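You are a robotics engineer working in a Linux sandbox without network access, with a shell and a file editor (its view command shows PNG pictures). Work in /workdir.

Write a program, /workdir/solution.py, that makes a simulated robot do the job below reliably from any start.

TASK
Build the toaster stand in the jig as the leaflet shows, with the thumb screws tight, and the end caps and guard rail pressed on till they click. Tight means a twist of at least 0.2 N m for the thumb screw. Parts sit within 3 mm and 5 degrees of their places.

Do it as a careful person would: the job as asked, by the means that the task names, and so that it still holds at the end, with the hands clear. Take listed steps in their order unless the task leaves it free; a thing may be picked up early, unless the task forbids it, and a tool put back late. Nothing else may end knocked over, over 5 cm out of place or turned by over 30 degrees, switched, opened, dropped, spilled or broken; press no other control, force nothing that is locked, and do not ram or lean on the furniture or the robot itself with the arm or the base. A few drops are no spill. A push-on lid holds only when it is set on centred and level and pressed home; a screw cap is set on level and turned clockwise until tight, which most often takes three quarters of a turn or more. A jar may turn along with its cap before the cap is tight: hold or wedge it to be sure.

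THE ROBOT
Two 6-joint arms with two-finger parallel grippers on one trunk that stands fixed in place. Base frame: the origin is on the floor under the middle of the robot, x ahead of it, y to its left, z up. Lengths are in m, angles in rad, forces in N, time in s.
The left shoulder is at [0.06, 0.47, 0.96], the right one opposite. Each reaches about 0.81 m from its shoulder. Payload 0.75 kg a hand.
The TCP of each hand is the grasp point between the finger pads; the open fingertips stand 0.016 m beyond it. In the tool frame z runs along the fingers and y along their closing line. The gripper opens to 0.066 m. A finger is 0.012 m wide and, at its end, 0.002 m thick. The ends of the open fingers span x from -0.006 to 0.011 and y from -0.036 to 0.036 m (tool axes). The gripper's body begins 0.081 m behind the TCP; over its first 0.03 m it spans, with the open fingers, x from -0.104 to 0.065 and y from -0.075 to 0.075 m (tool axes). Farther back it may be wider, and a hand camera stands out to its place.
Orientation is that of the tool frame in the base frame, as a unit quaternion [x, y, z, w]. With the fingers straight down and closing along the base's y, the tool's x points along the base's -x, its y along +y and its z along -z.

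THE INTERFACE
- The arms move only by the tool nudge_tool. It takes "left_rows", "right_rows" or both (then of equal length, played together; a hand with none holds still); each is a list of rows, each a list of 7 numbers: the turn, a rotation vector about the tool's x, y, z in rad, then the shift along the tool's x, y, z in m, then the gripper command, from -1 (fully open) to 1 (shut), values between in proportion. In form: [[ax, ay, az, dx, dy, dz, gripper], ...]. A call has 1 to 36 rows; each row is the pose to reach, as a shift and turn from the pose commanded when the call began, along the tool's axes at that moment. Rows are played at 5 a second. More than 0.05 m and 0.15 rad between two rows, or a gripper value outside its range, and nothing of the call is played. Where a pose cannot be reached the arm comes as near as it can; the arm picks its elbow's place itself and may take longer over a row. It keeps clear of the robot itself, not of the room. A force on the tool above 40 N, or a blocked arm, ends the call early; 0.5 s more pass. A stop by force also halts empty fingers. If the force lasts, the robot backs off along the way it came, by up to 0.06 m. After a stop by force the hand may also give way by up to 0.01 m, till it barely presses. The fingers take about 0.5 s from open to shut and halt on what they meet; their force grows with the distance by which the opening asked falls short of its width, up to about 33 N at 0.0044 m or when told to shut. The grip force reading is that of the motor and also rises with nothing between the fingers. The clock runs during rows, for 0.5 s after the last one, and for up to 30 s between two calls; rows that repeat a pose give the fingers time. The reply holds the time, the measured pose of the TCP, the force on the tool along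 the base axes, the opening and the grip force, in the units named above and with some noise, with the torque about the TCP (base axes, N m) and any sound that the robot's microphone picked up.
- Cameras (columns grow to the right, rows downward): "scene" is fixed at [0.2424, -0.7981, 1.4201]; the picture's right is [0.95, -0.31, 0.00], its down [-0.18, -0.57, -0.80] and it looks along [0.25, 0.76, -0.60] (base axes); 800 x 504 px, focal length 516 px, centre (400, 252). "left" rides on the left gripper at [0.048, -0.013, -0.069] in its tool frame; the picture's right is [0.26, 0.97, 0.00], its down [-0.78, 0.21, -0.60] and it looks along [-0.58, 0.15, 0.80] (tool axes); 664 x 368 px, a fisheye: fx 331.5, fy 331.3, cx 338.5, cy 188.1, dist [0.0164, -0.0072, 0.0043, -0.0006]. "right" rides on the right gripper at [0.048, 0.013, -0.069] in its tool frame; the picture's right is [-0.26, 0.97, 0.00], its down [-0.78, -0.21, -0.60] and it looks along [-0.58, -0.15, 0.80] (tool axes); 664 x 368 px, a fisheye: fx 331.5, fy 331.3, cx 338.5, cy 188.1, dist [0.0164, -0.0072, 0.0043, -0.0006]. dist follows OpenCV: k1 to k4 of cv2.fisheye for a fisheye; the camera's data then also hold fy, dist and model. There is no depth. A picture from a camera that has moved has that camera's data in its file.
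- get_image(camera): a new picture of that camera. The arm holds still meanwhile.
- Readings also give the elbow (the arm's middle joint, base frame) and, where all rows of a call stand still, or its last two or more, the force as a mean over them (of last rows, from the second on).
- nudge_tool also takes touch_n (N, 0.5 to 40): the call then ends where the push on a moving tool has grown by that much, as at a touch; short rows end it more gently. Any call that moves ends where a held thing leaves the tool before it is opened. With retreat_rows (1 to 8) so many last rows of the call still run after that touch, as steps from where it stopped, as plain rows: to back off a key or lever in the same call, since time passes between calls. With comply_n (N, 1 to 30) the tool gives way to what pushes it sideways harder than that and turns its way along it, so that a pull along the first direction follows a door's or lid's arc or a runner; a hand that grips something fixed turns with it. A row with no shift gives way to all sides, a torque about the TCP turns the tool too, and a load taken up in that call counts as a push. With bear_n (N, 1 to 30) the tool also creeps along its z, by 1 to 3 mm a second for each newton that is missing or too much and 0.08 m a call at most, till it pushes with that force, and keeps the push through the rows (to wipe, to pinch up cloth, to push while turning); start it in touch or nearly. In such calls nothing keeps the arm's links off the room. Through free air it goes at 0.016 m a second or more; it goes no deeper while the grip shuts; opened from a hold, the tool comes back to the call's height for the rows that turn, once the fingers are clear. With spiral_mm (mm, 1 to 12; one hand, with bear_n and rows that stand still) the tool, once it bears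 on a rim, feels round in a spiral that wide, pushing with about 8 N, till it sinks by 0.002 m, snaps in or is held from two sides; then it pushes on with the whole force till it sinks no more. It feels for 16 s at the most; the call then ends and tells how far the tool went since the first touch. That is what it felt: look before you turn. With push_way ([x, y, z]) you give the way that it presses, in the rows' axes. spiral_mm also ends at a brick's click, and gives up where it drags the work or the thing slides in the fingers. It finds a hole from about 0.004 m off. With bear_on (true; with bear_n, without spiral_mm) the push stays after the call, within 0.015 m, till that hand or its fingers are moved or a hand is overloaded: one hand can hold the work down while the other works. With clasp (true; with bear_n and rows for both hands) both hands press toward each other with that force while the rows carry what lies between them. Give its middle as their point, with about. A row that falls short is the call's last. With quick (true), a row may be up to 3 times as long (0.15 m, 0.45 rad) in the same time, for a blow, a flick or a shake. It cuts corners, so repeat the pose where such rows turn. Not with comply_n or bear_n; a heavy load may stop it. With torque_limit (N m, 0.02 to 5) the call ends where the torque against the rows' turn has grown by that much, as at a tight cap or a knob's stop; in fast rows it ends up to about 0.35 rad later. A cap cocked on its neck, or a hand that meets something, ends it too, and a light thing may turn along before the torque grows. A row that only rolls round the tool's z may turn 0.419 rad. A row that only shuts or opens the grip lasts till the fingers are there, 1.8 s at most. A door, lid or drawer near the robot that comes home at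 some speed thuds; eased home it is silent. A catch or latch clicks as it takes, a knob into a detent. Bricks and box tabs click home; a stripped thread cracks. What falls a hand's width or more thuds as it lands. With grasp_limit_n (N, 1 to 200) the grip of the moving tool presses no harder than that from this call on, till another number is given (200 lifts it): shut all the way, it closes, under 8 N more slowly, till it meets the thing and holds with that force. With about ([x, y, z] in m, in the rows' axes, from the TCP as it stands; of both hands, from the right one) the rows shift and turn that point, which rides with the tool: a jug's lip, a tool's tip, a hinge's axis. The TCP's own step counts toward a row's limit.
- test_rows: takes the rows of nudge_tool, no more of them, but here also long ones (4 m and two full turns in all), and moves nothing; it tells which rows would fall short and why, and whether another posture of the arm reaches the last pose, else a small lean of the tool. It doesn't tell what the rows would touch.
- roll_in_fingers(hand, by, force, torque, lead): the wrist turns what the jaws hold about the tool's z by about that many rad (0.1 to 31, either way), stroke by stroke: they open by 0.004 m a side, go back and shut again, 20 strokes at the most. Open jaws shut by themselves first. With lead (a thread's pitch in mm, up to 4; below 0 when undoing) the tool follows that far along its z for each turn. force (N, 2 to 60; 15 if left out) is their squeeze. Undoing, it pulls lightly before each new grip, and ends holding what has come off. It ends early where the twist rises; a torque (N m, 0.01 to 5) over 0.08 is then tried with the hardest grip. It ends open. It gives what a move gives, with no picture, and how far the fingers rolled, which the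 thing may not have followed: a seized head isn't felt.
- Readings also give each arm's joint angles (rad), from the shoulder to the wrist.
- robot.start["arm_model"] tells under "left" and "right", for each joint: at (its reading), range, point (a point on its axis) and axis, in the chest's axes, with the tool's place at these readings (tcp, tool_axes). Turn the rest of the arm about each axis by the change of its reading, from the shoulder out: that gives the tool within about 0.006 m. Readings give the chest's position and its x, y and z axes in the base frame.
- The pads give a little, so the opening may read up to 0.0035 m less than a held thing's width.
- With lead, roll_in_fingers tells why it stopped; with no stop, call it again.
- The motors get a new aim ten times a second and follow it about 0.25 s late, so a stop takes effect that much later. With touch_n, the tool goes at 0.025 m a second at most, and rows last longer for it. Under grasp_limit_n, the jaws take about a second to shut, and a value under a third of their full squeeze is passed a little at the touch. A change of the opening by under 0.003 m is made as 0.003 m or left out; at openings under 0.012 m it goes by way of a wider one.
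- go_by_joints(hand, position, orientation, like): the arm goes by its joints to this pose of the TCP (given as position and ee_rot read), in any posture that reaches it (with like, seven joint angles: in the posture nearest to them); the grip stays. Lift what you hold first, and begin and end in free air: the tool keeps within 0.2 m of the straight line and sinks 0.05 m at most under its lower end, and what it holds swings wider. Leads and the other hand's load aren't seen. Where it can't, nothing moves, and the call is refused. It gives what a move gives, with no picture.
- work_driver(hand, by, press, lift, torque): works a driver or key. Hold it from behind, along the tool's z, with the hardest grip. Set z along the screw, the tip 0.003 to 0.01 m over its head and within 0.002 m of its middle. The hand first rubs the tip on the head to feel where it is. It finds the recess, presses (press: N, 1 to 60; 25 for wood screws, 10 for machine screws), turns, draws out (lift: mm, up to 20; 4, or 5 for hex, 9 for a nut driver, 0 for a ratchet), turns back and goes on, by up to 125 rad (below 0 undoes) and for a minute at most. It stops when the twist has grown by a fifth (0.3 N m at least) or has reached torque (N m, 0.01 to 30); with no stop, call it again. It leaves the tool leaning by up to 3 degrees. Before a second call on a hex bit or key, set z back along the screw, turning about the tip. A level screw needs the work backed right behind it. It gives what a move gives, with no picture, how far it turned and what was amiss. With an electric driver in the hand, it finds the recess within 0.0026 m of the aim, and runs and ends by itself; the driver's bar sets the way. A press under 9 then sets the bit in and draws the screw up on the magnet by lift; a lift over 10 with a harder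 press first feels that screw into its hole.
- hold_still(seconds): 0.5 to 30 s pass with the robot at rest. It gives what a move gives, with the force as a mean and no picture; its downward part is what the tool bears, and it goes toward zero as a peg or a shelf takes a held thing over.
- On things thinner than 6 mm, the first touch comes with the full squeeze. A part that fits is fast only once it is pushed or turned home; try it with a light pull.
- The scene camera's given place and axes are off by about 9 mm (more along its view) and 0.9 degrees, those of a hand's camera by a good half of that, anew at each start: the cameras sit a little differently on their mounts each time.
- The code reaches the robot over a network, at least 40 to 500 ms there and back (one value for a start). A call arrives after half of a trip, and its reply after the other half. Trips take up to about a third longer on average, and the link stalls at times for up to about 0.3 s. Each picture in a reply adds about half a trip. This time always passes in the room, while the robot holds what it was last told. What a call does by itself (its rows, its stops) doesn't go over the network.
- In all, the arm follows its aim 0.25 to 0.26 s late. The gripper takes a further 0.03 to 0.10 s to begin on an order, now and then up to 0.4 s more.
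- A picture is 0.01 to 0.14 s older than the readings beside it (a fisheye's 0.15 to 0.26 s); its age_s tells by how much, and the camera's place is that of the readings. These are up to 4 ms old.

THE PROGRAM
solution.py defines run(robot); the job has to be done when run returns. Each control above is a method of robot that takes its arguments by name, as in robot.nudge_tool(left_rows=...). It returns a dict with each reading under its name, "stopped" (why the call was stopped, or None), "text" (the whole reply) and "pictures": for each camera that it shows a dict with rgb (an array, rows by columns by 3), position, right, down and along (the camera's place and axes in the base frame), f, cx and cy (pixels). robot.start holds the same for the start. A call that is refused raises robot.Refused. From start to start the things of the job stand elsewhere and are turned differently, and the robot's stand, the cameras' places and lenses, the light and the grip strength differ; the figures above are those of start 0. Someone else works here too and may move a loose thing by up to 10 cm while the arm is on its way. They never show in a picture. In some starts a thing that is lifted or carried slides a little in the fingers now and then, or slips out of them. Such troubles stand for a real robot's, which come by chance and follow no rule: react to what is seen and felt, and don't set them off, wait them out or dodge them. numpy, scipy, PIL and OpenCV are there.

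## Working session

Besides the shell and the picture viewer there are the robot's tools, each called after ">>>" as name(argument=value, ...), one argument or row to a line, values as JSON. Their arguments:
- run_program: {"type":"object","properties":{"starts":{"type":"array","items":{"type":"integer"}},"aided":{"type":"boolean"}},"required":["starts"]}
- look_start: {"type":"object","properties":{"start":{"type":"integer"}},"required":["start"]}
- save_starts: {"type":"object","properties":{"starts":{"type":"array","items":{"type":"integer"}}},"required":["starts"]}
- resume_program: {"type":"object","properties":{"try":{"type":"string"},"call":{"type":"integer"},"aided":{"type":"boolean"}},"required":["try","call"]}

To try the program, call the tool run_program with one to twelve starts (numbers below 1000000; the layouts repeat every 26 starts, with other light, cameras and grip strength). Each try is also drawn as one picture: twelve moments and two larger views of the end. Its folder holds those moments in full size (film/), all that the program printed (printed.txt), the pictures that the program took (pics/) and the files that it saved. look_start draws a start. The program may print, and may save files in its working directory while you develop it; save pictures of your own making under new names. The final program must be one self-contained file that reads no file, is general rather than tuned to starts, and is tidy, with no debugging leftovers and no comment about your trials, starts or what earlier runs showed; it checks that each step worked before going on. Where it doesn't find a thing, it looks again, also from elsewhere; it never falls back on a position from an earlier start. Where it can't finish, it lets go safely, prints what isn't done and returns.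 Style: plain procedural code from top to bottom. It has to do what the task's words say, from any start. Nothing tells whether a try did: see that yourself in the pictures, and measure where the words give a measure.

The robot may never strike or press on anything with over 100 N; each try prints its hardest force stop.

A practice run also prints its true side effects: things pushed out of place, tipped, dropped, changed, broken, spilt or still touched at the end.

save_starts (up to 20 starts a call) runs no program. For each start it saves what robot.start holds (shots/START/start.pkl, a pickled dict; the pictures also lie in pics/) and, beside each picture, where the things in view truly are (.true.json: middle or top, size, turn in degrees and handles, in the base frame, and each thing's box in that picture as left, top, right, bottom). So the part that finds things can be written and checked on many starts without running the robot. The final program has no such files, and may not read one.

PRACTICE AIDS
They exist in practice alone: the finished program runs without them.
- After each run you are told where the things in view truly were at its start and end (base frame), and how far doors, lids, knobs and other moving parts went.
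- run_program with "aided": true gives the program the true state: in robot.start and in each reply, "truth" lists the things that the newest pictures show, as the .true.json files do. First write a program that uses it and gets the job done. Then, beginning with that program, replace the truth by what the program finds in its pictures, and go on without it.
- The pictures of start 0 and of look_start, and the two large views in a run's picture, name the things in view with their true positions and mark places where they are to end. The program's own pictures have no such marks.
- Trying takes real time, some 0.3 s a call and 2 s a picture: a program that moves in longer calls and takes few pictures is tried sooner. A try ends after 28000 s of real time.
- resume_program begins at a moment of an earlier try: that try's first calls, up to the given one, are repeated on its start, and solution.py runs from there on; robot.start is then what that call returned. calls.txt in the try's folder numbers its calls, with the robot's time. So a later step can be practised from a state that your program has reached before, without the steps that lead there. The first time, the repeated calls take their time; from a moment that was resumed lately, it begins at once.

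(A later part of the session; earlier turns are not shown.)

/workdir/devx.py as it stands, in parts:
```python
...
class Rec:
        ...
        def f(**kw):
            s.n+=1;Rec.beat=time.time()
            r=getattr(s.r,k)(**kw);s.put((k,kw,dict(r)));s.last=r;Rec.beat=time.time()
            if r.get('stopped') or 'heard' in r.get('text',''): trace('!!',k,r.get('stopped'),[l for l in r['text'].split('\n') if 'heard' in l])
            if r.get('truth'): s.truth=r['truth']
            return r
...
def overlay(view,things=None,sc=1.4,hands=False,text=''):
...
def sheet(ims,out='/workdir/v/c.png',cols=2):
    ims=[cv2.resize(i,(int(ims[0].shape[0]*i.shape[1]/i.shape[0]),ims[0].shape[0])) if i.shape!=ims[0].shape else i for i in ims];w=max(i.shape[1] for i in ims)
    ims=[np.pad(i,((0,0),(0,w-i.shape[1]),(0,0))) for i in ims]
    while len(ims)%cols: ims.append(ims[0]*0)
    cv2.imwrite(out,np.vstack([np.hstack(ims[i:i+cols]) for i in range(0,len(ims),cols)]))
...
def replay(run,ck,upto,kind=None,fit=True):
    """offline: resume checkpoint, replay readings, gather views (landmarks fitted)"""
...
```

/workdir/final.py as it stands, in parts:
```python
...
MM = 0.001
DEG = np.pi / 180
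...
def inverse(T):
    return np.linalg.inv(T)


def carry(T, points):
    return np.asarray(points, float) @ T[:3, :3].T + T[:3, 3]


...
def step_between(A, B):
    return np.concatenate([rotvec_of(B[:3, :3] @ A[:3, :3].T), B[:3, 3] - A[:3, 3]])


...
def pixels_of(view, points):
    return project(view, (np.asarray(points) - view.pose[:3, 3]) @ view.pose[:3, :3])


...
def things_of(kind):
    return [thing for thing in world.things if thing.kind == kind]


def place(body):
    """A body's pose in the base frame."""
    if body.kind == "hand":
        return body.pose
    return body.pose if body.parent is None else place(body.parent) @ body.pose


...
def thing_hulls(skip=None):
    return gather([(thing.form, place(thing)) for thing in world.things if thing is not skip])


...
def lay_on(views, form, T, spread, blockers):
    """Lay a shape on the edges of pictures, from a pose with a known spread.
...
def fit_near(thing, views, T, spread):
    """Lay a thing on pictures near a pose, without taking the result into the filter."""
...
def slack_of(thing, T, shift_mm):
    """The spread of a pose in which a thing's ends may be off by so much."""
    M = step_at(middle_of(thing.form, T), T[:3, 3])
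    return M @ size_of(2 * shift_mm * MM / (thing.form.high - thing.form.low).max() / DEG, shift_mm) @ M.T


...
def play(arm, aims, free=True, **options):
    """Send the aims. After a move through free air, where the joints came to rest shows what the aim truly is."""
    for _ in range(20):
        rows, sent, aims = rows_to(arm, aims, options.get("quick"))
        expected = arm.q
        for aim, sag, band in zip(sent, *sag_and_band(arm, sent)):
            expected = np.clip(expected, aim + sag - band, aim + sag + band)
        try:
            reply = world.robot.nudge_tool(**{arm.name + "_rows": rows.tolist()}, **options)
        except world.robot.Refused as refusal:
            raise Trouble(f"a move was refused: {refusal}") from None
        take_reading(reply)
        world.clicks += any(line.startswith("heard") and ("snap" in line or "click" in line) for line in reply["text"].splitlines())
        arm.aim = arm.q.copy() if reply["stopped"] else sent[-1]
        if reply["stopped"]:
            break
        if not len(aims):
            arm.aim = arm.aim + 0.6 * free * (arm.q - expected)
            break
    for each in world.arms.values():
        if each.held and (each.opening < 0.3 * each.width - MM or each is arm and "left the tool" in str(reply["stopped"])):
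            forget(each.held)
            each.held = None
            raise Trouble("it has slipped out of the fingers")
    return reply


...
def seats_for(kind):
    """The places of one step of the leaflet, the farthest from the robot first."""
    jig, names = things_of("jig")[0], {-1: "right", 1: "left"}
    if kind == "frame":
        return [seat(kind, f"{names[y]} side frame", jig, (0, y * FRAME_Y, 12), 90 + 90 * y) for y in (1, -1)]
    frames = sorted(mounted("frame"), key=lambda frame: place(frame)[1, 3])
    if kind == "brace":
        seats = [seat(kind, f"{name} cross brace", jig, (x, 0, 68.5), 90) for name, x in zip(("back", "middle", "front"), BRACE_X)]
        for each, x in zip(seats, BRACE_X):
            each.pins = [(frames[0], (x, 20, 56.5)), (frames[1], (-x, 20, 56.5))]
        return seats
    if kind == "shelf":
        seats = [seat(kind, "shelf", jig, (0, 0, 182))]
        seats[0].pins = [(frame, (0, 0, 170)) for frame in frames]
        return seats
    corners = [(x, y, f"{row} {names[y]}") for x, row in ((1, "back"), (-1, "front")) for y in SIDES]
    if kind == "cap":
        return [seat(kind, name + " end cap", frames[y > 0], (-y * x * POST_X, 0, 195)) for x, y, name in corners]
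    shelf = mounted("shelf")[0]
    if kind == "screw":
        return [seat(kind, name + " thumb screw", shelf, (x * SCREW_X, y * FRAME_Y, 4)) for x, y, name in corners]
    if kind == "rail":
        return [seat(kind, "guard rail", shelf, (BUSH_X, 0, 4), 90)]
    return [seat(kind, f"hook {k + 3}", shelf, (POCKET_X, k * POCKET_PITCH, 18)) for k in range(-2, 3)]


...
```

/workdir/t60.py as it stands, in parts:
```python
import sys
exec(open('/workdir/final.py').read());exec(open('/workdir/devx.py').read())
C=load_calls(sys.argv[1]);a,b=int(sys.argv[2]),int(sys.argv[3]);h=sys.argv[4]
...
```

View /workdir/v/c.png

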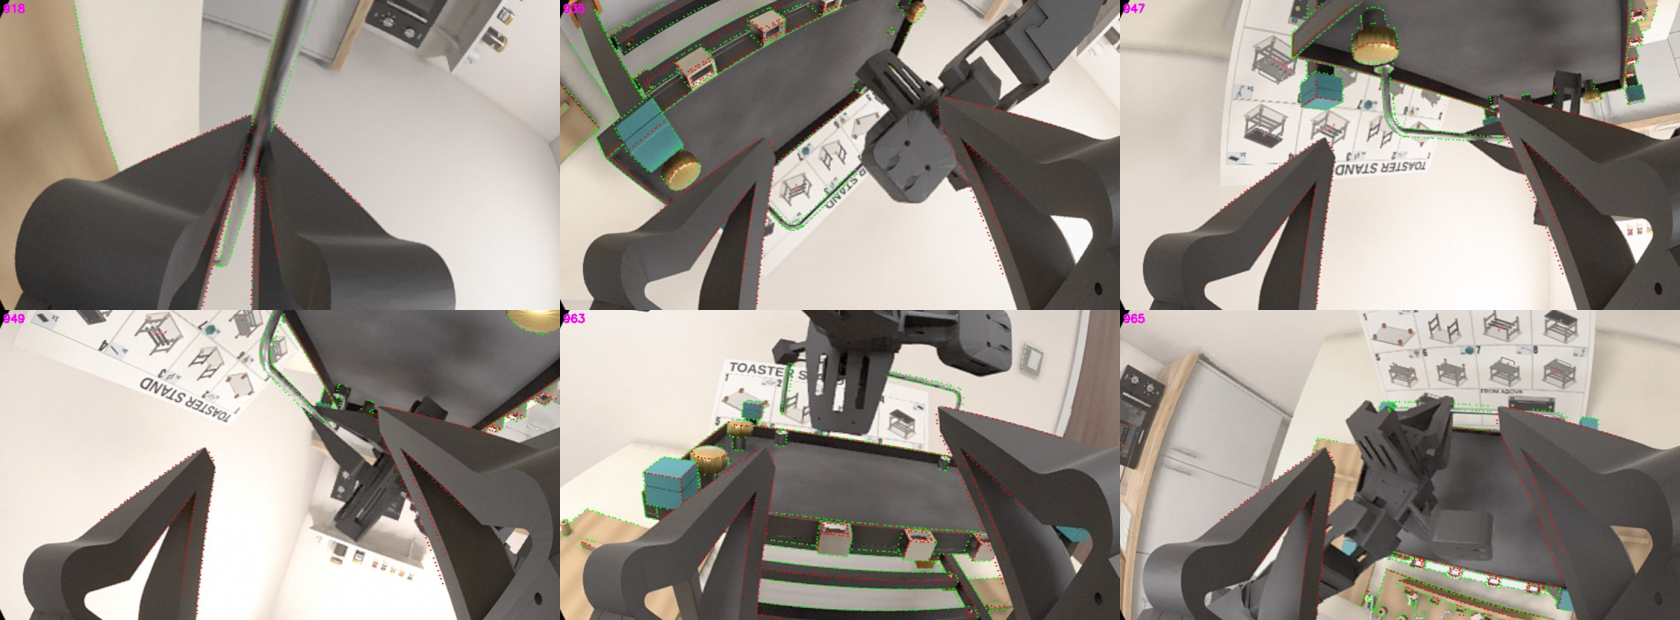

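```bash
cd /workdir; for r in 034_start89 034_start91 034_start93 035_start99 035_start100 035_start102 035_start94 035_start96 035_start101 035_start98 038_start120 038_start114; do echo == $r; awk '/PLAN rail/{f=1} /CK hook/{if(f)exit} f' runs/$r/log.txt | grep -E 'PLAN.*direct.*guard|sink|wiggled|TROUBLE|where|snap|!!' | sed -E 's/^([0-9]+) [0-9]+\/[0-9]+//; s/PLAN rail [0-9]+ direct [0-9.]+ .*->/PLAN/; s/guard rail//; s/nudge_tool//; s/stopped in row.*/STOP/' | head -22 | tr '\n' ';' | cut -c1-620; echo; done
```

```text
== 034_start89
 PLAN l t61 az-17 m9 [-59  -6  64]  0; PLAN l t61 az-19 m9 [-58  -4  62]  0; sink 7.00 is 13.6 1.33 3.40; wiggled 5.70; sink -1.00 is 3.55 1.02 2.60; sink -2.00 is -0.96 0.65 2.40; where 0.78 148.0 stray 0.82 158.0 [0.5 -0.2 2.5 -2.4 1.7 -1.0]; !!  STOP; where 0.80 166.0 stray 0.87 176.0 [-0.1 0.7 4.0 -6.0 -0.1 -1.4]; where 0.63 242.0 stray 0.86 270.0 [-0.2 3.5 5.0 -7.6 -0.3 -1.4]; where 0.59 317.0 stray 0.86 355.0 [-0.2 3.5 5.1 -7.3 -0.3 -1.5]; TROUBLE it is not in its seat; PLAN r t60 az-0 m9 [57 -5 64]  0; PLAN r t60 az3 m9 [56 -4 63]  0; sink 7.00 is 9.76 2.19 2.60; sink -1.00 is 1.25 2.43 2.60; sink -2.00 is

== 034_start91
 PLAN l t69 az-49 m9 [-66  -2  62]  0; PLAN l t70 az-49 m9 [-66  -2  63]  0; sink 7.00 is 13.6 1.31 4.80; wiggled 10.8; wiggled 10.5; sink 7.00 is 14.2 1.59 4.80; wiggled 13.1; wiggled 4.96; sink -1.00 is 2.55 6.41 4.80; sink -2.00 is 1.10 6.93 4.80; where 0.77 169.0 stray 0.95 175.0 [0.6 0.6 4.1 7.3 5.3 -0.5]; sink 7.00 is 10.7 0.42 4.80; wiggled 9.01; sink -1.00 is 1.74 1.26 4.80; sink -2.00 is 1.23 1.31 4.80; where 0.71 159.0 stray 0.85 157.0 [-2.2 3.7 2.0 -0.3 -4.4 1.5]; TROUBLE it does not go in; PLAN l t71 az-54 m9 [-66   0  62]  0; sink 7.00 is 12.7 3.04 4.80; wiggled 12.5; wiggled 11.8; sink 7.00 is 8.36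 

== 034_start93
 PLAN r t47 az20 m9 [-6  3 64]  0; sink 7.00 is 13.1 2.58 2.90; wiggled 7.00; sink -1.00 is 1.74 1.44 2.70; sink -2.00 is 0.17 2.20 2.70; !!  None (heard: snap);

== 035_start99
 PLAN l t61 az-17 m9 [-59  -6  64]  0; PLAN l t61 az-19 m9 [-58  -9  65]  0; sink 7.00 is 7.38 1.07 4.90; sink -1.00 is 4.12 0.98 4.90; sink -2.00 is 2.12 2.21 4.60; where 0.75 276.0 stray 0.77 279.0 [-0.8 -2.0 -0.8 3.2 -1.4 1.5]; !!  None (heard: snap);

== 035_start100
 PLAN r t47 az21 m9 [33 -3 64]  0; sink 7.00 is 3.10 0.41 2.90; sink -1.00 is 0.39 2.53 2.90; sink -2.00 is -0.23 2.91 2.90; where 0.88 215.0 stray 0.88 217.0 [-0.0 1.4 0.0 -0.4 0.2 0.1]; !!  None (heard: snap);

== 035_start102
 PLAN r t75 az-0 m9 [57 -5 62]  0; sink 7.00 is 6.52 0.29 2.90; sink -1.00 is 3.31 1.27 2.90; sink -2.00 is 1.78 1.78 2.60; where 0.81 201.0 stray 0.79 200.0 [0.7 -1.9 1.0 1.6 0.6 1.0]; !!  None (heard: snap);

== 035_start94
 PLAN r t47 az22 m9 [ 5 -2 63]  0; sink 7.00 is 12.2 2.62 2.90; wiggled 6.54; sink -1.00 is 0.53 2.75 2.60; sink -2.00 is -1.02 3.51 2.70; where 0.88 205.0 stray 0.88 205.0 [0.3 -0.2 0.1 1.4 0.3 0.1]; !!  None (heard: snap);

== 035_start96
 PLAN l t61 az-17 m9 [-59  -6  64]  0; PLAN l t61 az-19 m9 [-60  -5  63]  0; sink 7.00 is 9.85 2.61 2.90; sink -1.00 is 9.43 2.61 2.90; wiggled 1.65; sink -2.00 is 3.30 0.33 2.30; where 0.76 241.0 stray 0.81 248.0 [1.8 -2.8 1.1 0.2 1.0 1.9]; where 0.71 312.0 stray 0.86 314.0 [0.1 -4.0 3.1 -3.5 0.5 -1.4]; where 0.64 468.0 stray 0.87 510.0 [0.0 -3.5 3.0 -3.6 0.1 -1.5]; where 0.66 581.0 stray 0.88 643.0 [0.1 -3.9 3.0 -3.1 0.1 -1.7]; TROUBLE it is not in its seat; PLAN r t60 az55 m9 [66 -2 62]  0; PLAN r t60 az54 m9 [66 -1 63]  0; sink 7.00 is 12.9 1.18 4.70; wiggled 12.6; wiggled 9.76; sink -1.00 is 9.59 2.56 4.90; 

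== 035_start101
 PLAN l t61 az-17 m9 [-59  -6  64]  0; PLAN l t61 az-17 m9 [-59  -6  64]  0; sink 7.00 is 11.9 1.51 2.10; wiggled 4.21; sink -1.00 is 5.75 2.10 2.10; wiggled 1.13; sink -2.00 is -0.73 1.11 2.10; where 0.55 185.0 stray 0.65 184.0 [0.2 1.3 2.8 0.2 1.2 -1.4]; where 0.46 254.0 stray 0.64 213.0 [1.9 5.2 4.0 -3.3 10.2 -38.4]; where 0.45 311.0 stray 0.56 268.0 [2.5 4.7 4.8 -2.7 6.4 -38.5]; where 0.44 395.0 stray 0.62 326.0 [1.9 5.4 3.7 -3.0 9.3 -38.7]; TROUBLE it is not in its seat; PLAN l t60 az-54 m9 [-66  -2  62]  0; TROUBLE the fingers have missed it;

== 035_start98
 PLAN r t60 az54 m9 [32 -4 65]  0; sink 7.00 is 9.43 0.63 4.60; sink -1.00 is 1.78 1.32 4.60; sink -2.00 is 1.07 1.89 4.60; where 0.83 186.0 stray 0.84 188.0 [-0.2 0.5 -0.4 1.0 0.1 -0.0]; !!  None (heard: snap);

== 038_start120
 PLAN r t47 az21 m9 [29 -4 65]  0; sink 7.00 is 10.3 1.24 4.50; sink -1.00 is 7.03 4.46 3.70; wiggled 6.88; wiggled -0.96; sink -2.00 is -2.99 2.21 3.00; where 0.74 340.0 stray 0.90 370.0 [0.2 3.2 -2.7 -3.5 0.4 -1.7]; sink 7.00 is 10.3 2.59 2.20; sink -1.00 is 9.93 5.73 2.20; wiggled 3.44; sink -2.00 is -0.17 0.89 2.00; where 0.74 355.0 stray 0.81 364.0 [-2.3 0.2 -2.9 -3.0 -0.6 2.2]; TROUBLE it has turned in the fingers; PLAN r t48 az35 m9 [29 -1 68]  0; sink 7.00 is 10.9 0.95 1.80; wiggled 5.40; sink -1.00 is 1.86 1.19 1.80; sink -2.00 is 1.64 1.29 1.50; where 0.87 353.0 stray 0.87 352.0 [-0.5 -0.6 -0.2 1.5 -0.8

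== 038_start114
 PLAN r t60 az54 m9 [30 -4 65]  0; sink 7.00 is 15.0 3.67 4.90; wiggled 14.4; wiggled 7.35; sink -1.00 is 6.53 4.44 4.60; wiggled 6.42; wiggled 6.15; sink 7.00 is 13.3 6.08 4.90; wiggled 5.22; sink -1.00 is 4.41 1.62 4.60; sink -2.00 is 4.45 1.51 4.60; where 0.59 396.0 stray 0.76 425.0 [0.9 1.5 -2.9 -1.4 0.5 -0.4]; TROUBLE it has slipped out of the fingers; !!  STOP; !!  STOP; !!  STOP; !!  STOP; !!  STOP; !!  STOP; !!  STOP; !!  STOP; !!  STOP;
```

```bash
cd /workdir; cat > t61.py <<'E'
import sys
exec(open('/workdir/final.py').read());exec(open('/workdir/devx.py').read())
def trace(*a): pass
run,ck,a,b=sys.argv[1],*map(int,sys.argv[2:5])
V=replay(run,ck,b,'rail')
ims=[]
for i,v in V.items():
    if i>=a:
        im=(255*(v.rgb[:,:,::-1]/255.)**.7).astype(np.uint8).copy();cv2.putText(im,f'{i} {v.camera}',(5,20),0,.6,(255,0,255),2);ims.append(cv2.resize(im,(560,310),interpolation=cv2.INTER_AREA))
sheet(ims[:9],cols=3)
E
ls runs/038_start122/ck | sort -n | tail -3; python t61.py 038_start122 919 944 963
```

```text
905.pkl
918.pkl
920.pklTraceback (most recent call last):
  File "/workdir/t61.py", line 5, in <module>
    V=replay(run,ck,b,'rail')
  File "<string>", line 159, in replay
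  File "<string>", line 126, in resume
FileNotFoundError: [Errno 2] No such file or directory: '/workdir/runs/038_start122/ck/919.pkl'
```

View /workdir/v/c.png

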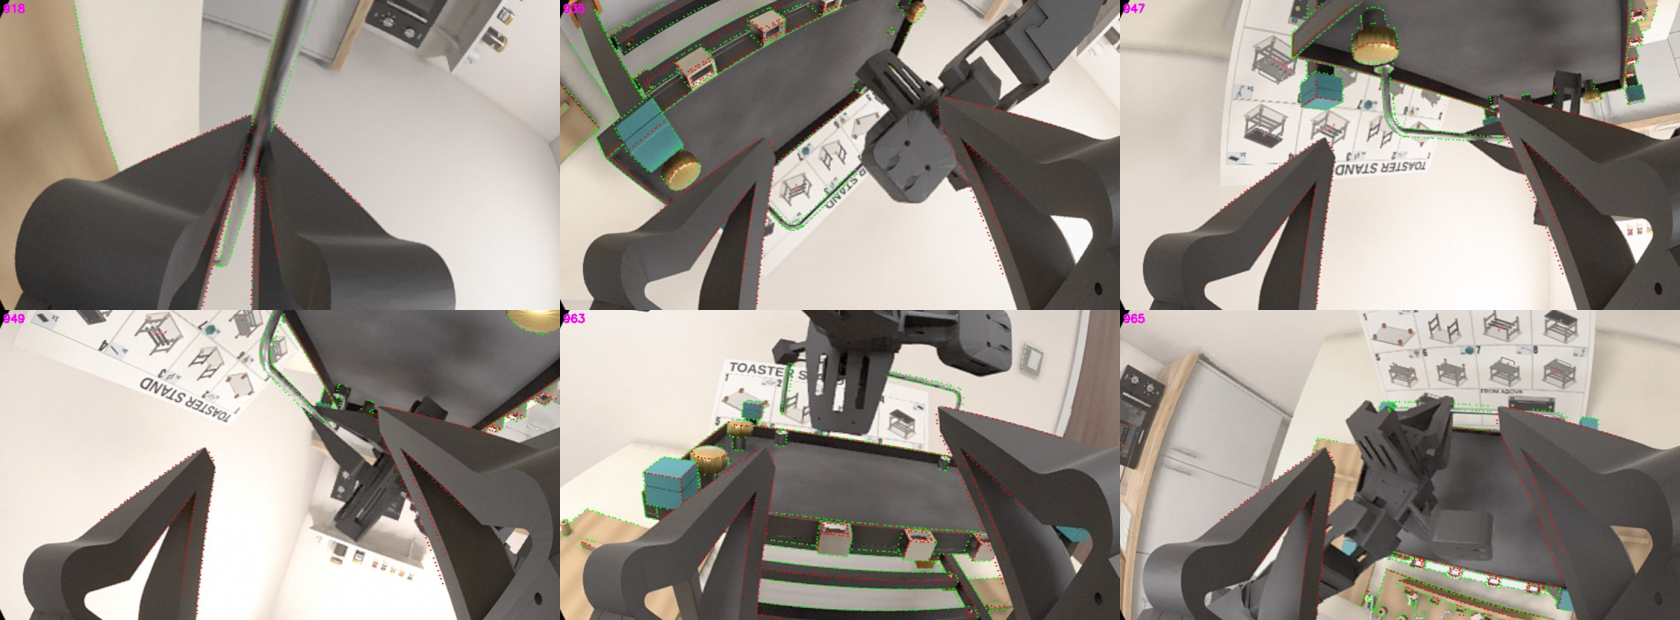

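```bash
cd /workdir; python t61.py 038_start122 920 944 963; cat src/h_look.py
```

```text
# ---------------------------------------------------------------- looking

WIDE_OPEN = 0.066


def viewpoints(arm, target, near, far, lowest, count):
    """Poses of the hand from which its camera has the target above or between its fingers."""
    height = RANDOM.uniform(np.sin(lowest), 1, count)
    around = RANDOM.uniform(0, 2 * np.pi, count)
    ways = -np.column_stack([np.sqrt(1 - height ** 2) * np.cos(around), np.sqrt(1 - height ** 2) * np.sin(around), height])
    across = unit(np.cross(ways, RANDOM.normal(size=(count, 3))))
    axes = np.stack([across, np.cross(ways, across), ways], -1)
    off_centre = RANDOM.normal(size=(count, 3)) * (0.08, 0.12, 0) + (-0.2, 0, 0)
    cameras = np.tile(np.eye(4), (count, 1, 1))
    cameras[:, :3, :3] = axes @ Rotation.from_rotvec(off_centre).as_matrix()
    cameras[:, :3, 3] = target - ways * RANDOM.uniform(near, far, (count, 1))
    return cameras @ inverse(world.cameras[arm.name].pose), cameras[:, :3, 3], ways


def in_sight(arm, tools, points):
    """For poses of the open hand, the share of some points that are in its camera's picture and clear of its fingers."""
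    camera = world.cameras[arm.name].pose
    local = (points - tools[:, None, :3, 3]) @ tools[:, :3, :3]
    fingers = gather([(FINGER_HULLS[side], pose((0, side * 0.4875 * WIDE_OPEN, 0))) for side in SIDES])
    clear = ~hidden(camera[:3, 3], local.reshape(-1, 3), fingers, 3 * MM).reshape(local.shape[:2])
    ahead = carry(inverse(camera), local)
    return (clear & (abs(ahead[..., :2]) < ahead[..., 2:] * (1, 0.5)).all(-1)).mean(1)


def go_to_see(arm, points, near, far, seen_from=(), lowest=35 * DEG):
    """Take the hand to where its camera sees these points well, from another side than before, and open it."""
    points = np.atleast_2d(points)
    target = points.mean(0)
    tools, eyes, ways = viewpoints(arm, target, near, far, lowest, 4000)
    q = readings_for(arm, tools)
    merit = -1.2 * joint_span(q, arm.q) - 0.5 * np.linalg.norm(eyes - target, axis=1) / far - 0.3 * ways[:, 2]
    for eye in seen_from:
        merit -= 1.2 * ramp(np.arccos(np.clip(ways @ unit(target - eye), -1, 1)), 50 * DEG, 0) * (norm(target - eye) < 1.3 * far)
    usable = np.nonzero((leeway(q) > 0.12) & (q[:, 2] > 0.8))[0]
    if len(usable):
        merit[usable] += 3 * in_sight(arm, tools[usable], points)
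        usable = usable[np.argsort(-merit[usable])][:150]
        usable = usable[arm_gap(arm, q[usable], WIDE_OPEN) >= 0.03][:40]
    pieces = gather([(form, T) for form, T in obstacles([arm.held], walls=False)] + hulls_of(other_arm(arm)))
    for k in usable:
        merit[k] -= 3 * hidden(eyes[k], points, pieces, -1.5 * MM).mean()
    arrived = any(travel(arm, q[k]) for k in sorted(usable, key=lambda k: -merit[k])[:4])
    if arrived and arm.grip > -1:
        set_grip(arm, -1.0)
    return arrived


def orange_spots(view):
    """The orange blobs that have about the size of a socket: their pixels, places on the table and sizes."""
    mask = (tone_maps(view, 0)[TONES.index("orange")] > 50).astype(np.uint8)
    _, _, stats, centres = cv2.connectedComponentsWithStats(cv2.morphologyEx(mask, cv2.MORPH_CLOSE, np.ones((5, 5))))
    spots = []
    for centre, area in zip(centres[1:], stats[1:, 4]):
        ray = rays_of(view, centre)[0]
        distance = (TABLE + SOCKETS[0, 2] - view.pose[2, 3]) / min(ray[2], -1e-3)
        size = np.sqrt(area) / view.focal[0] * distance
        if area >= 40 and 0.014 < size < 0.06:
            spots.append(Record(pixel=centre, point=view.pose[:3, 3] + distance * ray, size=size))
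    return spots


def take_sockets(view, jig):
    """Take a picture's orange blobs for the jig's sockets, the likeliest pair first; gives how many are taken."""
    refresh(view)
    pairs, taken = list(itertools.product(orange_spots(view), range(4))), 0
    while pairs:
        options, moves = [], rates_between(jig, world.cameras[view.camera])
        for spot, k in pairs:
            point, across = carry(jig.pose, SOCKETS[k]), any_axes(rays_of(view, spot.pixel)[0])[:, :2].T
            rates, miss = across @ (step_at(jig.pose[:3, 3], point) @ moves)[3:], across @ (view.pose[:3, 3] - point)
            noise = np.eye(2) * np.interp(spot.size, (0.018, 0.032), (0.011, 0.004)) ** 2
            options.append((miss @ np.linalg.solve(rates @ world.spread @ rates.T + noise, miss), spot, k, rates, miss, noise))
        surprise, spot, k, *lesson = min(options, key=lambda option: option[0])
        if surprise > 12:
            break
        learn(*lesson)
        refresh(view)
        pairs, taken = [pair for pair in pairs if pair[0] is not spot and pair[1] != k], taken + 1
    return taken


def jig_from(views):
    """The jig's rough pose from its orange sockets, or None if fewer than three show."""
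    spots = [spot.point for view in views for spot in orange_spots(view)]
    if len(spots) < 3:
        return None
    spots = np.array(spots) * (1, 1, 0)
    best, found = 0, None
    for yaw in np.arange(-90, 90, 3) * DEG:
        corners = SOCKETS * (1, 1, 0) @ turn(yaw * Z).T
        for middle in (spots[:, None] - corners).reshape(-1, 3):
            near = np.exp(-(cdist(spots, middle + corners) / 0.04) ** 2)
            if np.sort(near.max(0))[1] > 0.3 and near.sum() + 2 * near.max(0).sum() > best:
                best = near.sum() + 2 * near.max(0).sum()
                middle = middle + np.average(spots[:, None] - corners - middle, (0, 1), near + 1e-9)
                found = pose(middle + TABLE * Z, turn(yaw * Z))
    return found


def park(arm):
    rest = readings_for(arm, pose((0.27, -0.5 * arm.sign, 1.1), np.diag([-1.0, 1, -1])))
    return joint_span(arm.q, rest) < 0.03 or travel(arm, rest, tries=((0.025, 400), (0.013, 1200), (0.006, 2400)))


def views_of(arm, points, count, near, far, before=(), lowest=35 * DEG, fit=True):
    """Pictures of some points from other sides than before; what is known already is fitted to each."""
    views = []
    for _ in range(count):
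        if go_to_see(arm, points, near, far, [view.pose[:3, 3] for view in (*before, *views)], lowest):
            views.append(look(arm.name) if fit else picture_of(arm.name))
    return views
```

View /workdir/v/c.png

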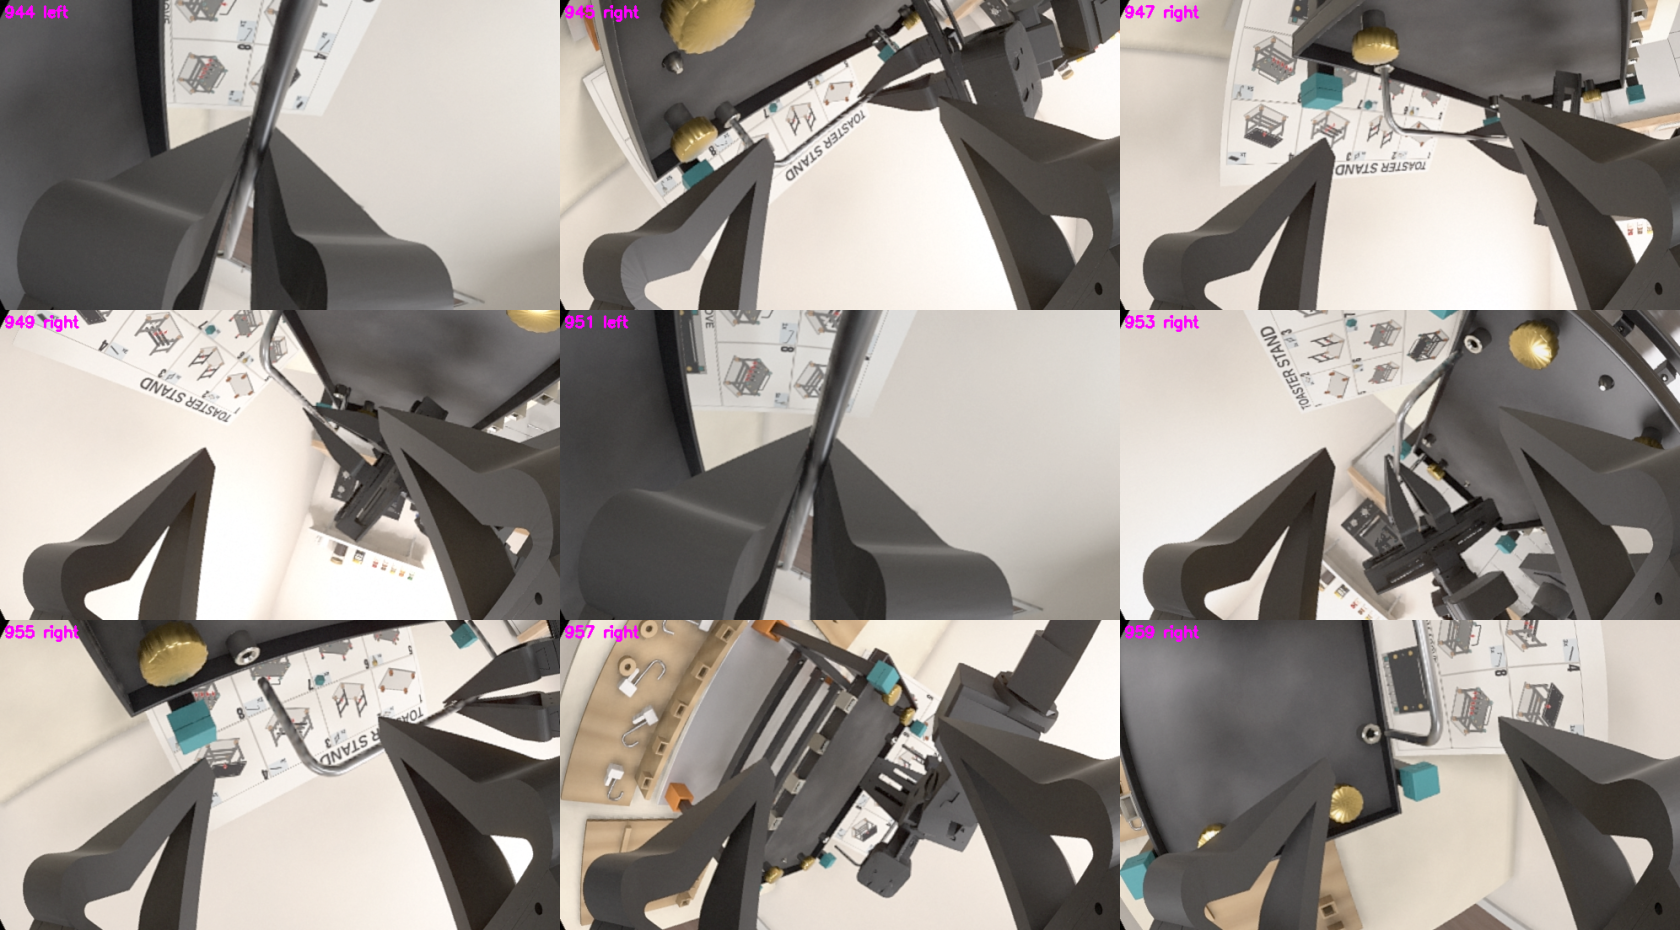

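```bash
cd /workdir; cat > t62.py <<'E'
import sys
exec(open('/workdir/final.py').read());exec(open('/workdir/devx.py').read())
def trace(*a): pass
run,ck,a,b=sys.argv[1],*map(int,sys.argv[2:5])
V=replay(run,ck,b,'rail');V={i:v for i,v in V.items() if i>=a}
th=things_of('rail')[0];T=place(th);views=list(V.values())
t=time.process_time()
best=max((fit_near(th,views,T,slack_of(th,T,s)) for s in (2,4,4,6,6)),key=lambda e:e.merit);print('joint',best.fit,best.count,step_between(T,best.pose)*np.repeat([1/DEG,1/MM],3),time.process_time()-t)
ims=[]
for i,v in V.items():
    e=fit_near(th,[v],best.pose,slack_of(th,best.pose,1.5));f=lay_on([v],th.form,best.pose,slack_of(th,best.pose,.4),thing_hulls(th))
    print(i,v.camera,'at joint %.2f %d'%f[2:],'own %.2f'%e.fit,step_between(best.pose,e.pose)*np.repeat([1/DEG,1/MM],3),{k[:7]:round(x[0],2) for k,x in v.fits.items() if x[1]>30})
th.pose=inverse(place(th.parent))@best.pose
for i,v in V.items():
    im=overlay(v,[th],sc=2.5,text=str(i));u=pixels_of(v,carry(best.pose,th.form.corners));m=np.clip(np.median(u,0)*2.5,(280,190),(664*2.5-280,368*2.5-190)).astype(int);ims.append(im[m[1]-190:m[1]+190,m[0]-280:m[0]+280])
sheet(ims[:9],cols=3)
E
python t62.py 038_start122 920 951 963
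```

```text
joint 0.6720217891474115 612.0 [ 1.376 -4.428  2.495  3.539  2.661 -7.636] 5.421387093
951 left at joint 0.72 91 own 0.73 [ 0.074  0.034  0.379  0.247  0.219 -0.091] {'shelf 6': 0.89}
953 right at joint 0.69 114 own 0.74 [ 1.441 -0.917 -0.207  0.829  1.335 -1.689] {'shelf 6': 0.78, 'frame 8': 0.8}
955 right at joint 0.75 177 own 0.76 [ 0.295 -0.462  0.289  1.356  0.596  0.223] {'shelf 6': 0.84}
957 right at joint 0.88 37 own 0.92 [ 0.134 -0.028 -0.369 -0.639  0.784  0.741] {'shelf 6': 0.84, 'frame 7': 0.85, 'jig 5': 0.84, 'small t': 0.91, 'frame t': 0.94, 'brace 1': 0.95}
959 right at joint 0.65 110 own 0.77 [ 0.217  0.123  0.117  1.935 -0.154  1.242] {'shelf 6': 0.87, 'frame t': 0.96}
963 right at joint 0.36 83 own 0.68 [-1.175  0.048  0.123 -0.28   1.86   2.894] {'shelf 6': 0.82, 'frame 8': 0.87, 'shelf t': 0.96, 'brace 1': 0.95}
```

View /workdir/v/c.png

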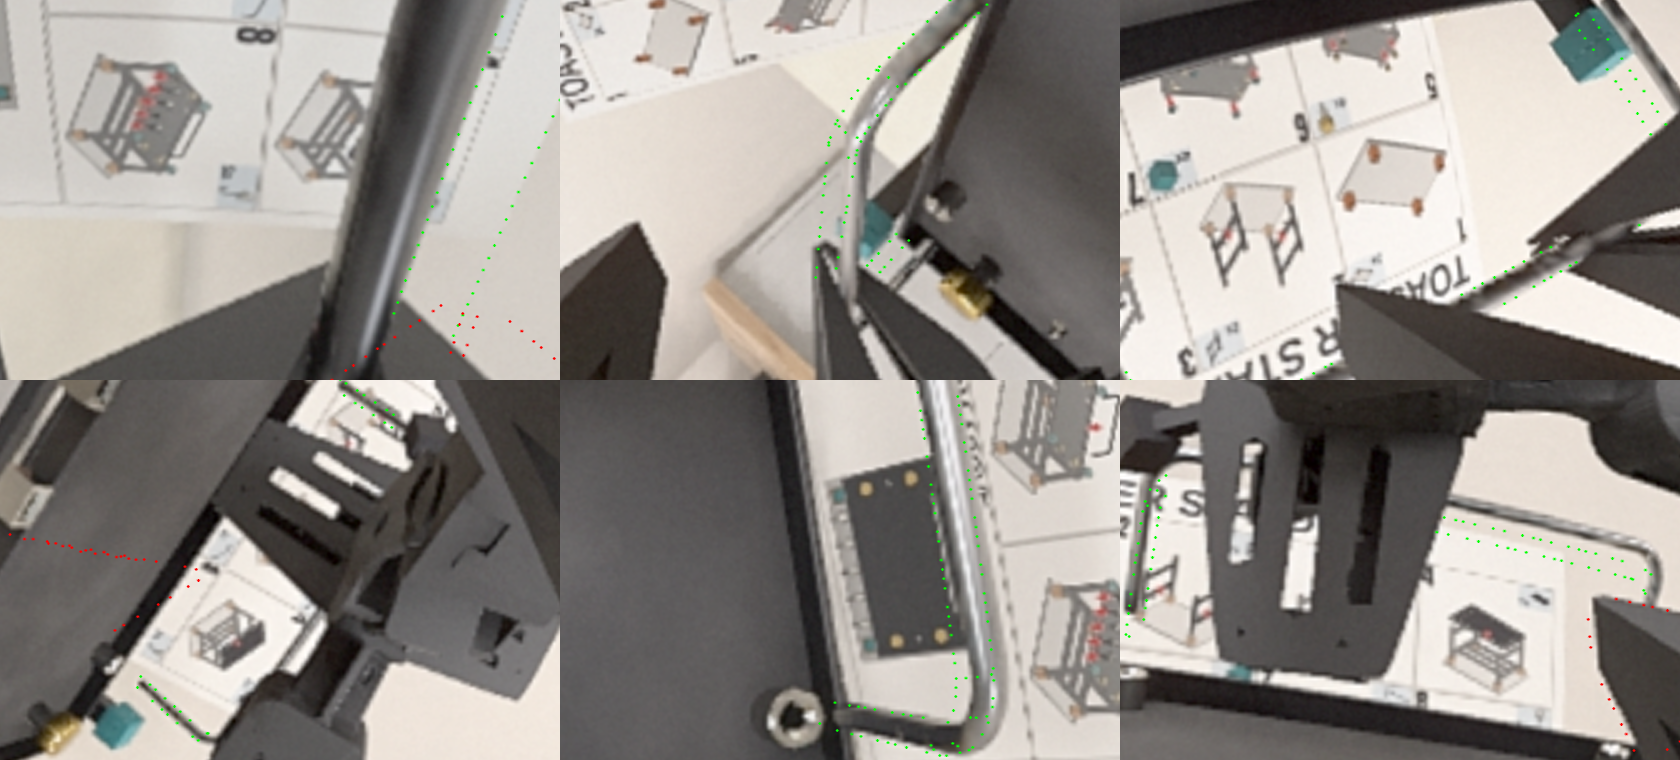

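```bash
cd /workdir; sed -n 1,253p src/c_vision.py
```

```text
# ---------------------------------------------------------------- pictures

MAPS, NUMBERS = {}, itertools.count()


def project(view, local):
    """Pixels of points given in the camera's frame."""
    if view.dist is None:
        flat = local[..., :2] / np.maximum(local[..., 2:], 1e-3)
    else:
        r = np.sqrt(local[..., :1] ** 2 + local[..., 1:2] ** 2) + 1e-9
        angle = np.arctan2(r, local[..., 2:])
        a2 = np.minimum(angle, 1.4) ** 2
        k = view.dist.tolist()
        flat = local[..., :2] * (angle / r * (1 + a2 * (k[0] + a2 * (k[1] + a2 * (k[2] + a2 * k[3])))))
    return flat * view.focal.astype(flat.dtype) + view.centre.astype(flat.dtype)


def pixels_of(view, points):
    return project(view, (np.asarray(points) - view.pose[:3, 3]) @ view.pose[:3, :3])


def rays_of(view, pixels):
    flat = (np.atleast_2d(pixels).astype(float) - view.centre) / view.focal
    if view.dist is None:
        local = unit(np.column_stack([flat, np.ones(len(flat))]))
    else:
        r = np.maximum(np.linalg.norm(flat, axis=1), 1e-9)
        angle, k = r.copy(), view.dist
        for _ in range(4):
            a2 = angle ** 2
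            angle = r / (1 + a2 * (k[0] + a2 * (k[1] + a2 * (k[2] + a2 * k[3]))))
        local = np.column_stack([flat * (np.sin(angle) / r)[:, None], np.cos(angle)])
    return local @ view.pose[:3, :3].T


def in_picture(view, pixels, border=3):
    h, w = view.rgb.shape[:2]
    inside = (pixels > border).all(-1) & (pixels[..., 0] < w - 1 - border) & (pixels[..., 1] < h - 1 - border)
    if view.dist is not None:
        inside &= np.linalg.norm((pixels - view.centre) / view.focal, axis=-1) < 1.06
    return inside


def read_at(image, pixels):
    shape_in = pixels.shape[:-1]
    flat = pixels.reshape(-1, 2).astype(np.float32)
    count = len(flat)
    flat = np.vstack([flat, np.zeros((-count % 512 + 512, 2), np.float32)]).reshape(-1, 512, 2)
    out = cv2.remap(image, flat, None, cv2.INTER_LINEAR, borderMode=cv2.BORDER_REPLICATE)
    return out.reshape(-1, *image.shape[2:])[:count].reshape(*shape_in, *image.shape[2:])


def make_view(camera, picture):
    fisheye = picture.get("model") == "fisheye"
    view = Record(camera=camera, rgb=np.asarray(picture["rgb"]), number=next(NUMBERS), fits={},
                  focal=np.array([picture["f"], picture.get("fy", picture["f"])], float),
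                  centre=np.array([picture["cx"], picture["cy"]], float),
                  dist=np.array(picture["dist"], float) if fisheye else None,
                  pose=pose(picture["position"], axes_from(picture["along"], picture["down"])))
    if not fisheye:
        view.centre -= 0.5
    return view


def kept(make):
    """Keep the latest maps that a function has made of pictures."""
    def fetch(view, *details):
        key = (make, view.number, *details)
        MAPS[key] = MAPS.pop(key) if key in MAPS else make(view, *details)
        while sum(maps.nbytes for maps in MAPS.values()) > 60e6:
            del MAPS[next(iter(MAPS))]
        return MAPS[key]
    return fetch


def packed(maps, blur=0):
    """Maps in hundredths; blurred ones need only every second pixel."""
    return np.array([np.round((m[::2, ::2] if blur > 1 else m) * 100).astype(np.int8) for m in maps])


def blurred(image, blur):
    return cv2.GaussianBlur(image.astype(np.float32), (0, 0), blur)


@kept
def image_of(view):
    return blurred(view.rgb, 0.7)


def contrast(slope, level):
    """Edge strength from 0 to 1; the same step counts for more in the dark."""
    power = (slope ** 2).mean(-1)
    return power / (power + (0.9 + 0.022 * level) ** 2)


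def ramp(value, low, high):
    return np.clip((value - low) / (high - low), 0, 1)


@kept
def thin_edges(view):
    """For eight directions, the strength of the edges that run that way, in hundredths."""
    image = image_of(view)
    gx, gy = (cv2.Sobel(image, cv2.CV_32F, a, 1 - a, scale=1 / 8) for a in (1, 0))
    xx, yy, xy = (cv2.transform(product, np.full((1, 3), 1 / 3)) for product in (gx * gx, gy * gy, gx * gy))
    angle, size = 0.5 * np.arctan2(2 * xy, xx - yy), np.sqrt(xx + yy)
    grid = np.stack(np.meshgrid(np.arange(size.shape[1]), np.arange(size.shape[0])), -1).astype(np.float32)
    way = np.stack([np.cos(angle), np.sin(angle)], -1)
    ridge = size > 0.5
    for sign in SIDES:
        ridge &= size >= cv2.remap(size, grid + sign * way, None, cv2.INTER_LINEAR)
    strength = contrast(size[ridge, None] * 0.7, image[ridge].mean(-1))
    maps = np.zeros((8, *size.shape), np.int8)
    maps[:, ridge] = packed(strength * np.cos(angle[ridge] - np.arange(8)[:, None] * np.pi / 8) ** 16)
    return maps


@kept
def edge_maps(view, blur):
    """For eight directions, how near each pixel is to an edge that runs that way; about 0 on average."""
    near = [np.minimum(blurred(thin, blur) * 0.025 * blur, 1) for thin in thin_edges(view)]
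    return packed((m - 0.7 * cv2.blur(m, (int(8 * blur + 9),) * 2) for m in near), blur)


@kept
def tone_maps(view, blur):
    """For each tone, how well each pixel has it; steel has no colour and is known by its edges."""
    if blur:
        return packed((blurred(m, blur) / 100 for m in tone_maps(view, 0)), blur)
    image = blurred(view.rgb, 1)
    level, logs = cv2.transform(image, np.full((1, 3), 1 / 3)), np.log(image + 8)
    red, yellow = logs[..., 0] - logs[..., 1], logs[..., 1] - logs[..., 2]
    few = np.stack([red, yellow, level], -1)[::5, ::5].reshape(-1, 3)
    few = few[few[:, 2] >= np.percentile(few[:, 2], 60)]
    colour = np.hypot(few[:, 0], few[:, 1])
    pale = np.median(few[colour <= max(0.2, np.percentile(colour, 20))], 0)
    red, yellow, level = red - pale[0], yellow - pale[1], level / max(pale[2], 1)
    lit, colour = ramp(level, 0.12, 0.2), np.hypot(red, yellow)
    edges = np.minimum(blurred(thin_edges(view).sum(0), 2) / 32, 1)
    maps = {"dark": ramp(level, 0.62, 0.42) * ramp(colour, 0.32, 0.2),
            "orange": ramp(red, 0.27, 0.37) * ramp(yellow, 0.15, 0.3) * lit,
            "teal": ramp(red, -0.15, -0.3) * lit,
            "brass": ramp(yellow - 1.6 * np.maximum(red, 0.05), 0.08, 0.18) * lit,
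            "white": ramp(colour, 0.2, 0.1) * ramp(level, 0.45, 0.65) * np.minimum(blurred(edges, 5) * 4, 1),
            "steel": edges,
            "wood": ramp(red, 0.04, 0.1) * ramp(red, 0.34, 0.27) * ramp(yellow, 0.1, 0.18) * lit}
    return packed(maps.get(tone, 0 * level) for tone in TONES)


def look_up(make, view, blur, layer, pixels):
    maps, pixels = make(view, blur), pixels / 2 if blur > 1 else pixels
    u = np.clip(pixels[..., 0] + 0.5, 0, maps.shape[2] - 1).astype(np.int32)
    v = np.clip(pixels[..., 1] + 0.5, 0, maps.shape[1] - 1).astype(np.int32)
    return maps.ravel()[(layer * maps.shape[1] + v) * maps.shape[2] + u] * np.float32(0.01)


def outline(view, form, T, blockers=None, fingers=None, spacing=3.0, hulls=True):
    """The visible edge points of a placed shape, with their pixels and how these move with it."""
    eye = view.pose[:3, 3]
    to = form.points - carry(inverse(T), eye)
    distance = np.linalg.norm(to, axis=1)
    left, right = (to * form.left).sum(1) / distance, (to * form.right).sum(1) / distance
    rim = left * right < 0
    keep = rim | ((left < -0.05) & (right < -0.05) & ~form.smooth)
    across = np.linalg.norm(np.cross(to, form.tangents), axis=1) / distance
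    keep &= form.rank < form.pitch * across / distance * view.focal[0] / spacing
    index = np.nonzero(keep)[0]
    points = carry(T, form.points[index])
    local = (points - eye) @ view.pose[:3, :3]
    pixels = project(view, local)
    keep = in_picture(view, pixels) & (local[:, 2] > 0.01)
    for pieces, margin in ((blockers, -0.15 * MM), (fingers, 0.8 * MM)):
        if pieces is not None and keep.any():
            keep[keep] = ~hidden(eye, points[keep], pieces, margin)
    index, points, local, pixels = index[keep], points[keep], local[keep], pixels[keep]
    slope = np.stack([project(view, local + 1e-5 * axis) - pixels for axis in view.pose[:3, :3]], -1) / 1e-5
    along = unit(np.einsum("nij,nj->ni", slope, form.tangents[index] @ T[:3, :3].T))
    normal = np.column_stack([-along[:, 1], along[:, 0]])
    outward = np.einsum("nij,nj->ni", slope, (form.left + form.right)[index] @ T[:3, :3].T)
    normal *= np.where((normal * outward).sum(1) < 0, -1, 1)[:, None]
    lever = (points - T[:3, 3])[:, None, :]
    motion = np.concatenate([np.cross(lever, slope), slope], -1)
    return Record(index=index, points=points, pixels=pixels, normal=normal, motion=motion, slope=slope,
                  rate=np.einsum("ni,nij->nj", normal, motion), rim=rim[index], tone=form.tone[index])


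def find_edges(view, line, reach):
    """For each point of an outline the few strongest edges across it: their offsets and strengths."""
    offsets = np.arange(-reach - 1, reach + 1.25, 0.5)
    along = np.column_stack([-line.normal[:, 1], line.normal[:, 0]])[:, None]
    at = line.pixels[:, None] + offsets[None, :, None] * line.normal[:, None]
    colours = sum(read_at(image_of(view), at + side * along) for side in (-1, 0, 1)) / 3
    slope = colours[:, 2:] - colours[:, :-2]
    size = np.sqrt((slope ** 2).mean(-1))
    strength = contrast(slope, colours[:, 1:-1].mean(-1))
    dark = (line.tone == TONES.index("dark")) & line.rim
    strength *= np.where(dark[:, None] & (slope.sum(-1) < 0), 0.25, 1)
    coloured = TONE_WEIGHTS[line.tone] > 1
    inside = look_up(tone_maps, view, 0, line.tone[:, None], at[:, 1:-1] - 2.5 * line.normal[:, None]) if coloured.any() else 0
    strength *= np.where(coloured[:, None], 0.15 + 0.85 * inside, 1)
    before, middle, after = size[:, :-2], size[:, 1:-1], size[:, 2:]
    strength = np.where((middle >= before) & (middle > after), strength[:, 1:-1], 0)
    place = offsets[2:-2] + 0.25 * (before - after) / np.minimum(before - 2 * middle + after, -1e-6)
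    best = np.argsort(-strength, 1)[:, :4]
    line.found = np.clip(np.take_along_axis(place, best, 1), -reach - 1, reach + 1)
    line.strength = np.take_along_axis(strength, best, 1)


def pull_of(line, shift, blur):
    """Where the edges near each point draw it, and how firmly."""
    near = line.strength * np.exp(-0.5 * ((line.found - shift[:, None]) / blur) ** 2)
    total = near.sum(1)
    return (near * line.found).sum(1) / np.maximum(total, 1e-9), total / (total + 0.25)


def map_score(view, line, pixels, blur):
    layer = np.round(np.arctan2(line.normal[:, 1], line.normal[:, 0]) / (np.pi / 8)).astype(int) % 8
    score = look_up(edge_maps, view, blur, layer, pixels) @ np.where(line.rim, 1.0, 0.6)
    weight = TONE_WEIGHTS[line.tone] * line.rim
    pixels, across, tone = pixels[:, weight > 0], (blur + 1) * line.normal[weight > 0], line.tone[weight > 0]
    inside, outside = (look_up(tone_maps, view, blur, tone, pixels + side * across) for side in SIDES)
    return score + (inside - 0.6 * outside) @ weight[weight > 0]


def search(sights, spread, count=1500):
    """The step, drawn from a spread, that lays the outlines best on their pictures' edges.

    A sight is a view, an outline and the matrix that maps the step to that outline's own step.
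    """
    sights = [(view, line, line.motion @ M) for view, line, M in sights if len(line.index)]
    if not sights:
        return np.zeros(len(spread))
    values, vectors = np.linalg.eigh(spread)
    root = vectors * np.sqrt(np.maximum(values, 0))
    moves = [(motion @ root).astype(np.float32) for _, _, motion in sights]
    every = np.concatenate(moves).reshape(-1, len(spread))
    sizes, ways = np.linalg.eigh(every.T @ every / len(every) * 2)
    sizes = np.sqrt(np.maximum(sizes, 1e-9))
    total = sum(len(line.index) for _, line, _ in sights)
    tries = np.vstack([np.zeros(len(spread)), RANDOM.normal(size=(count, len(spread))) * 1.2])
    blurs = [b for b in (8, 4, 2) if b < sizes.max() * 0.7] + [2, 1, 1]
    for blur in blurs:
        score = -0.5 * (tries ** 2).sum(1) * (0.01 * total + 0.3)
        for (view, line, _), move in zip(sights, moves):
            pixels = line.pixels.astype(np.float32) + np.tensordot(tries.astype(np.float32), move, (1, 2))
            score += map_score(view, line, pixels, blur)
        best = tries[np.argsort(-score)[:count // 40]]
        jitter = RANDOM.normal(size=(count // 2, len(spread))) * np.minimum(0.6, 0.6 * blur / sizes) @ ways.T
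        tries = np.vstack([best, best[(RANDOM.random(count // 2) ** 2 * len(best)).astype(int)] + jitter])
    return root @ best[0]
```

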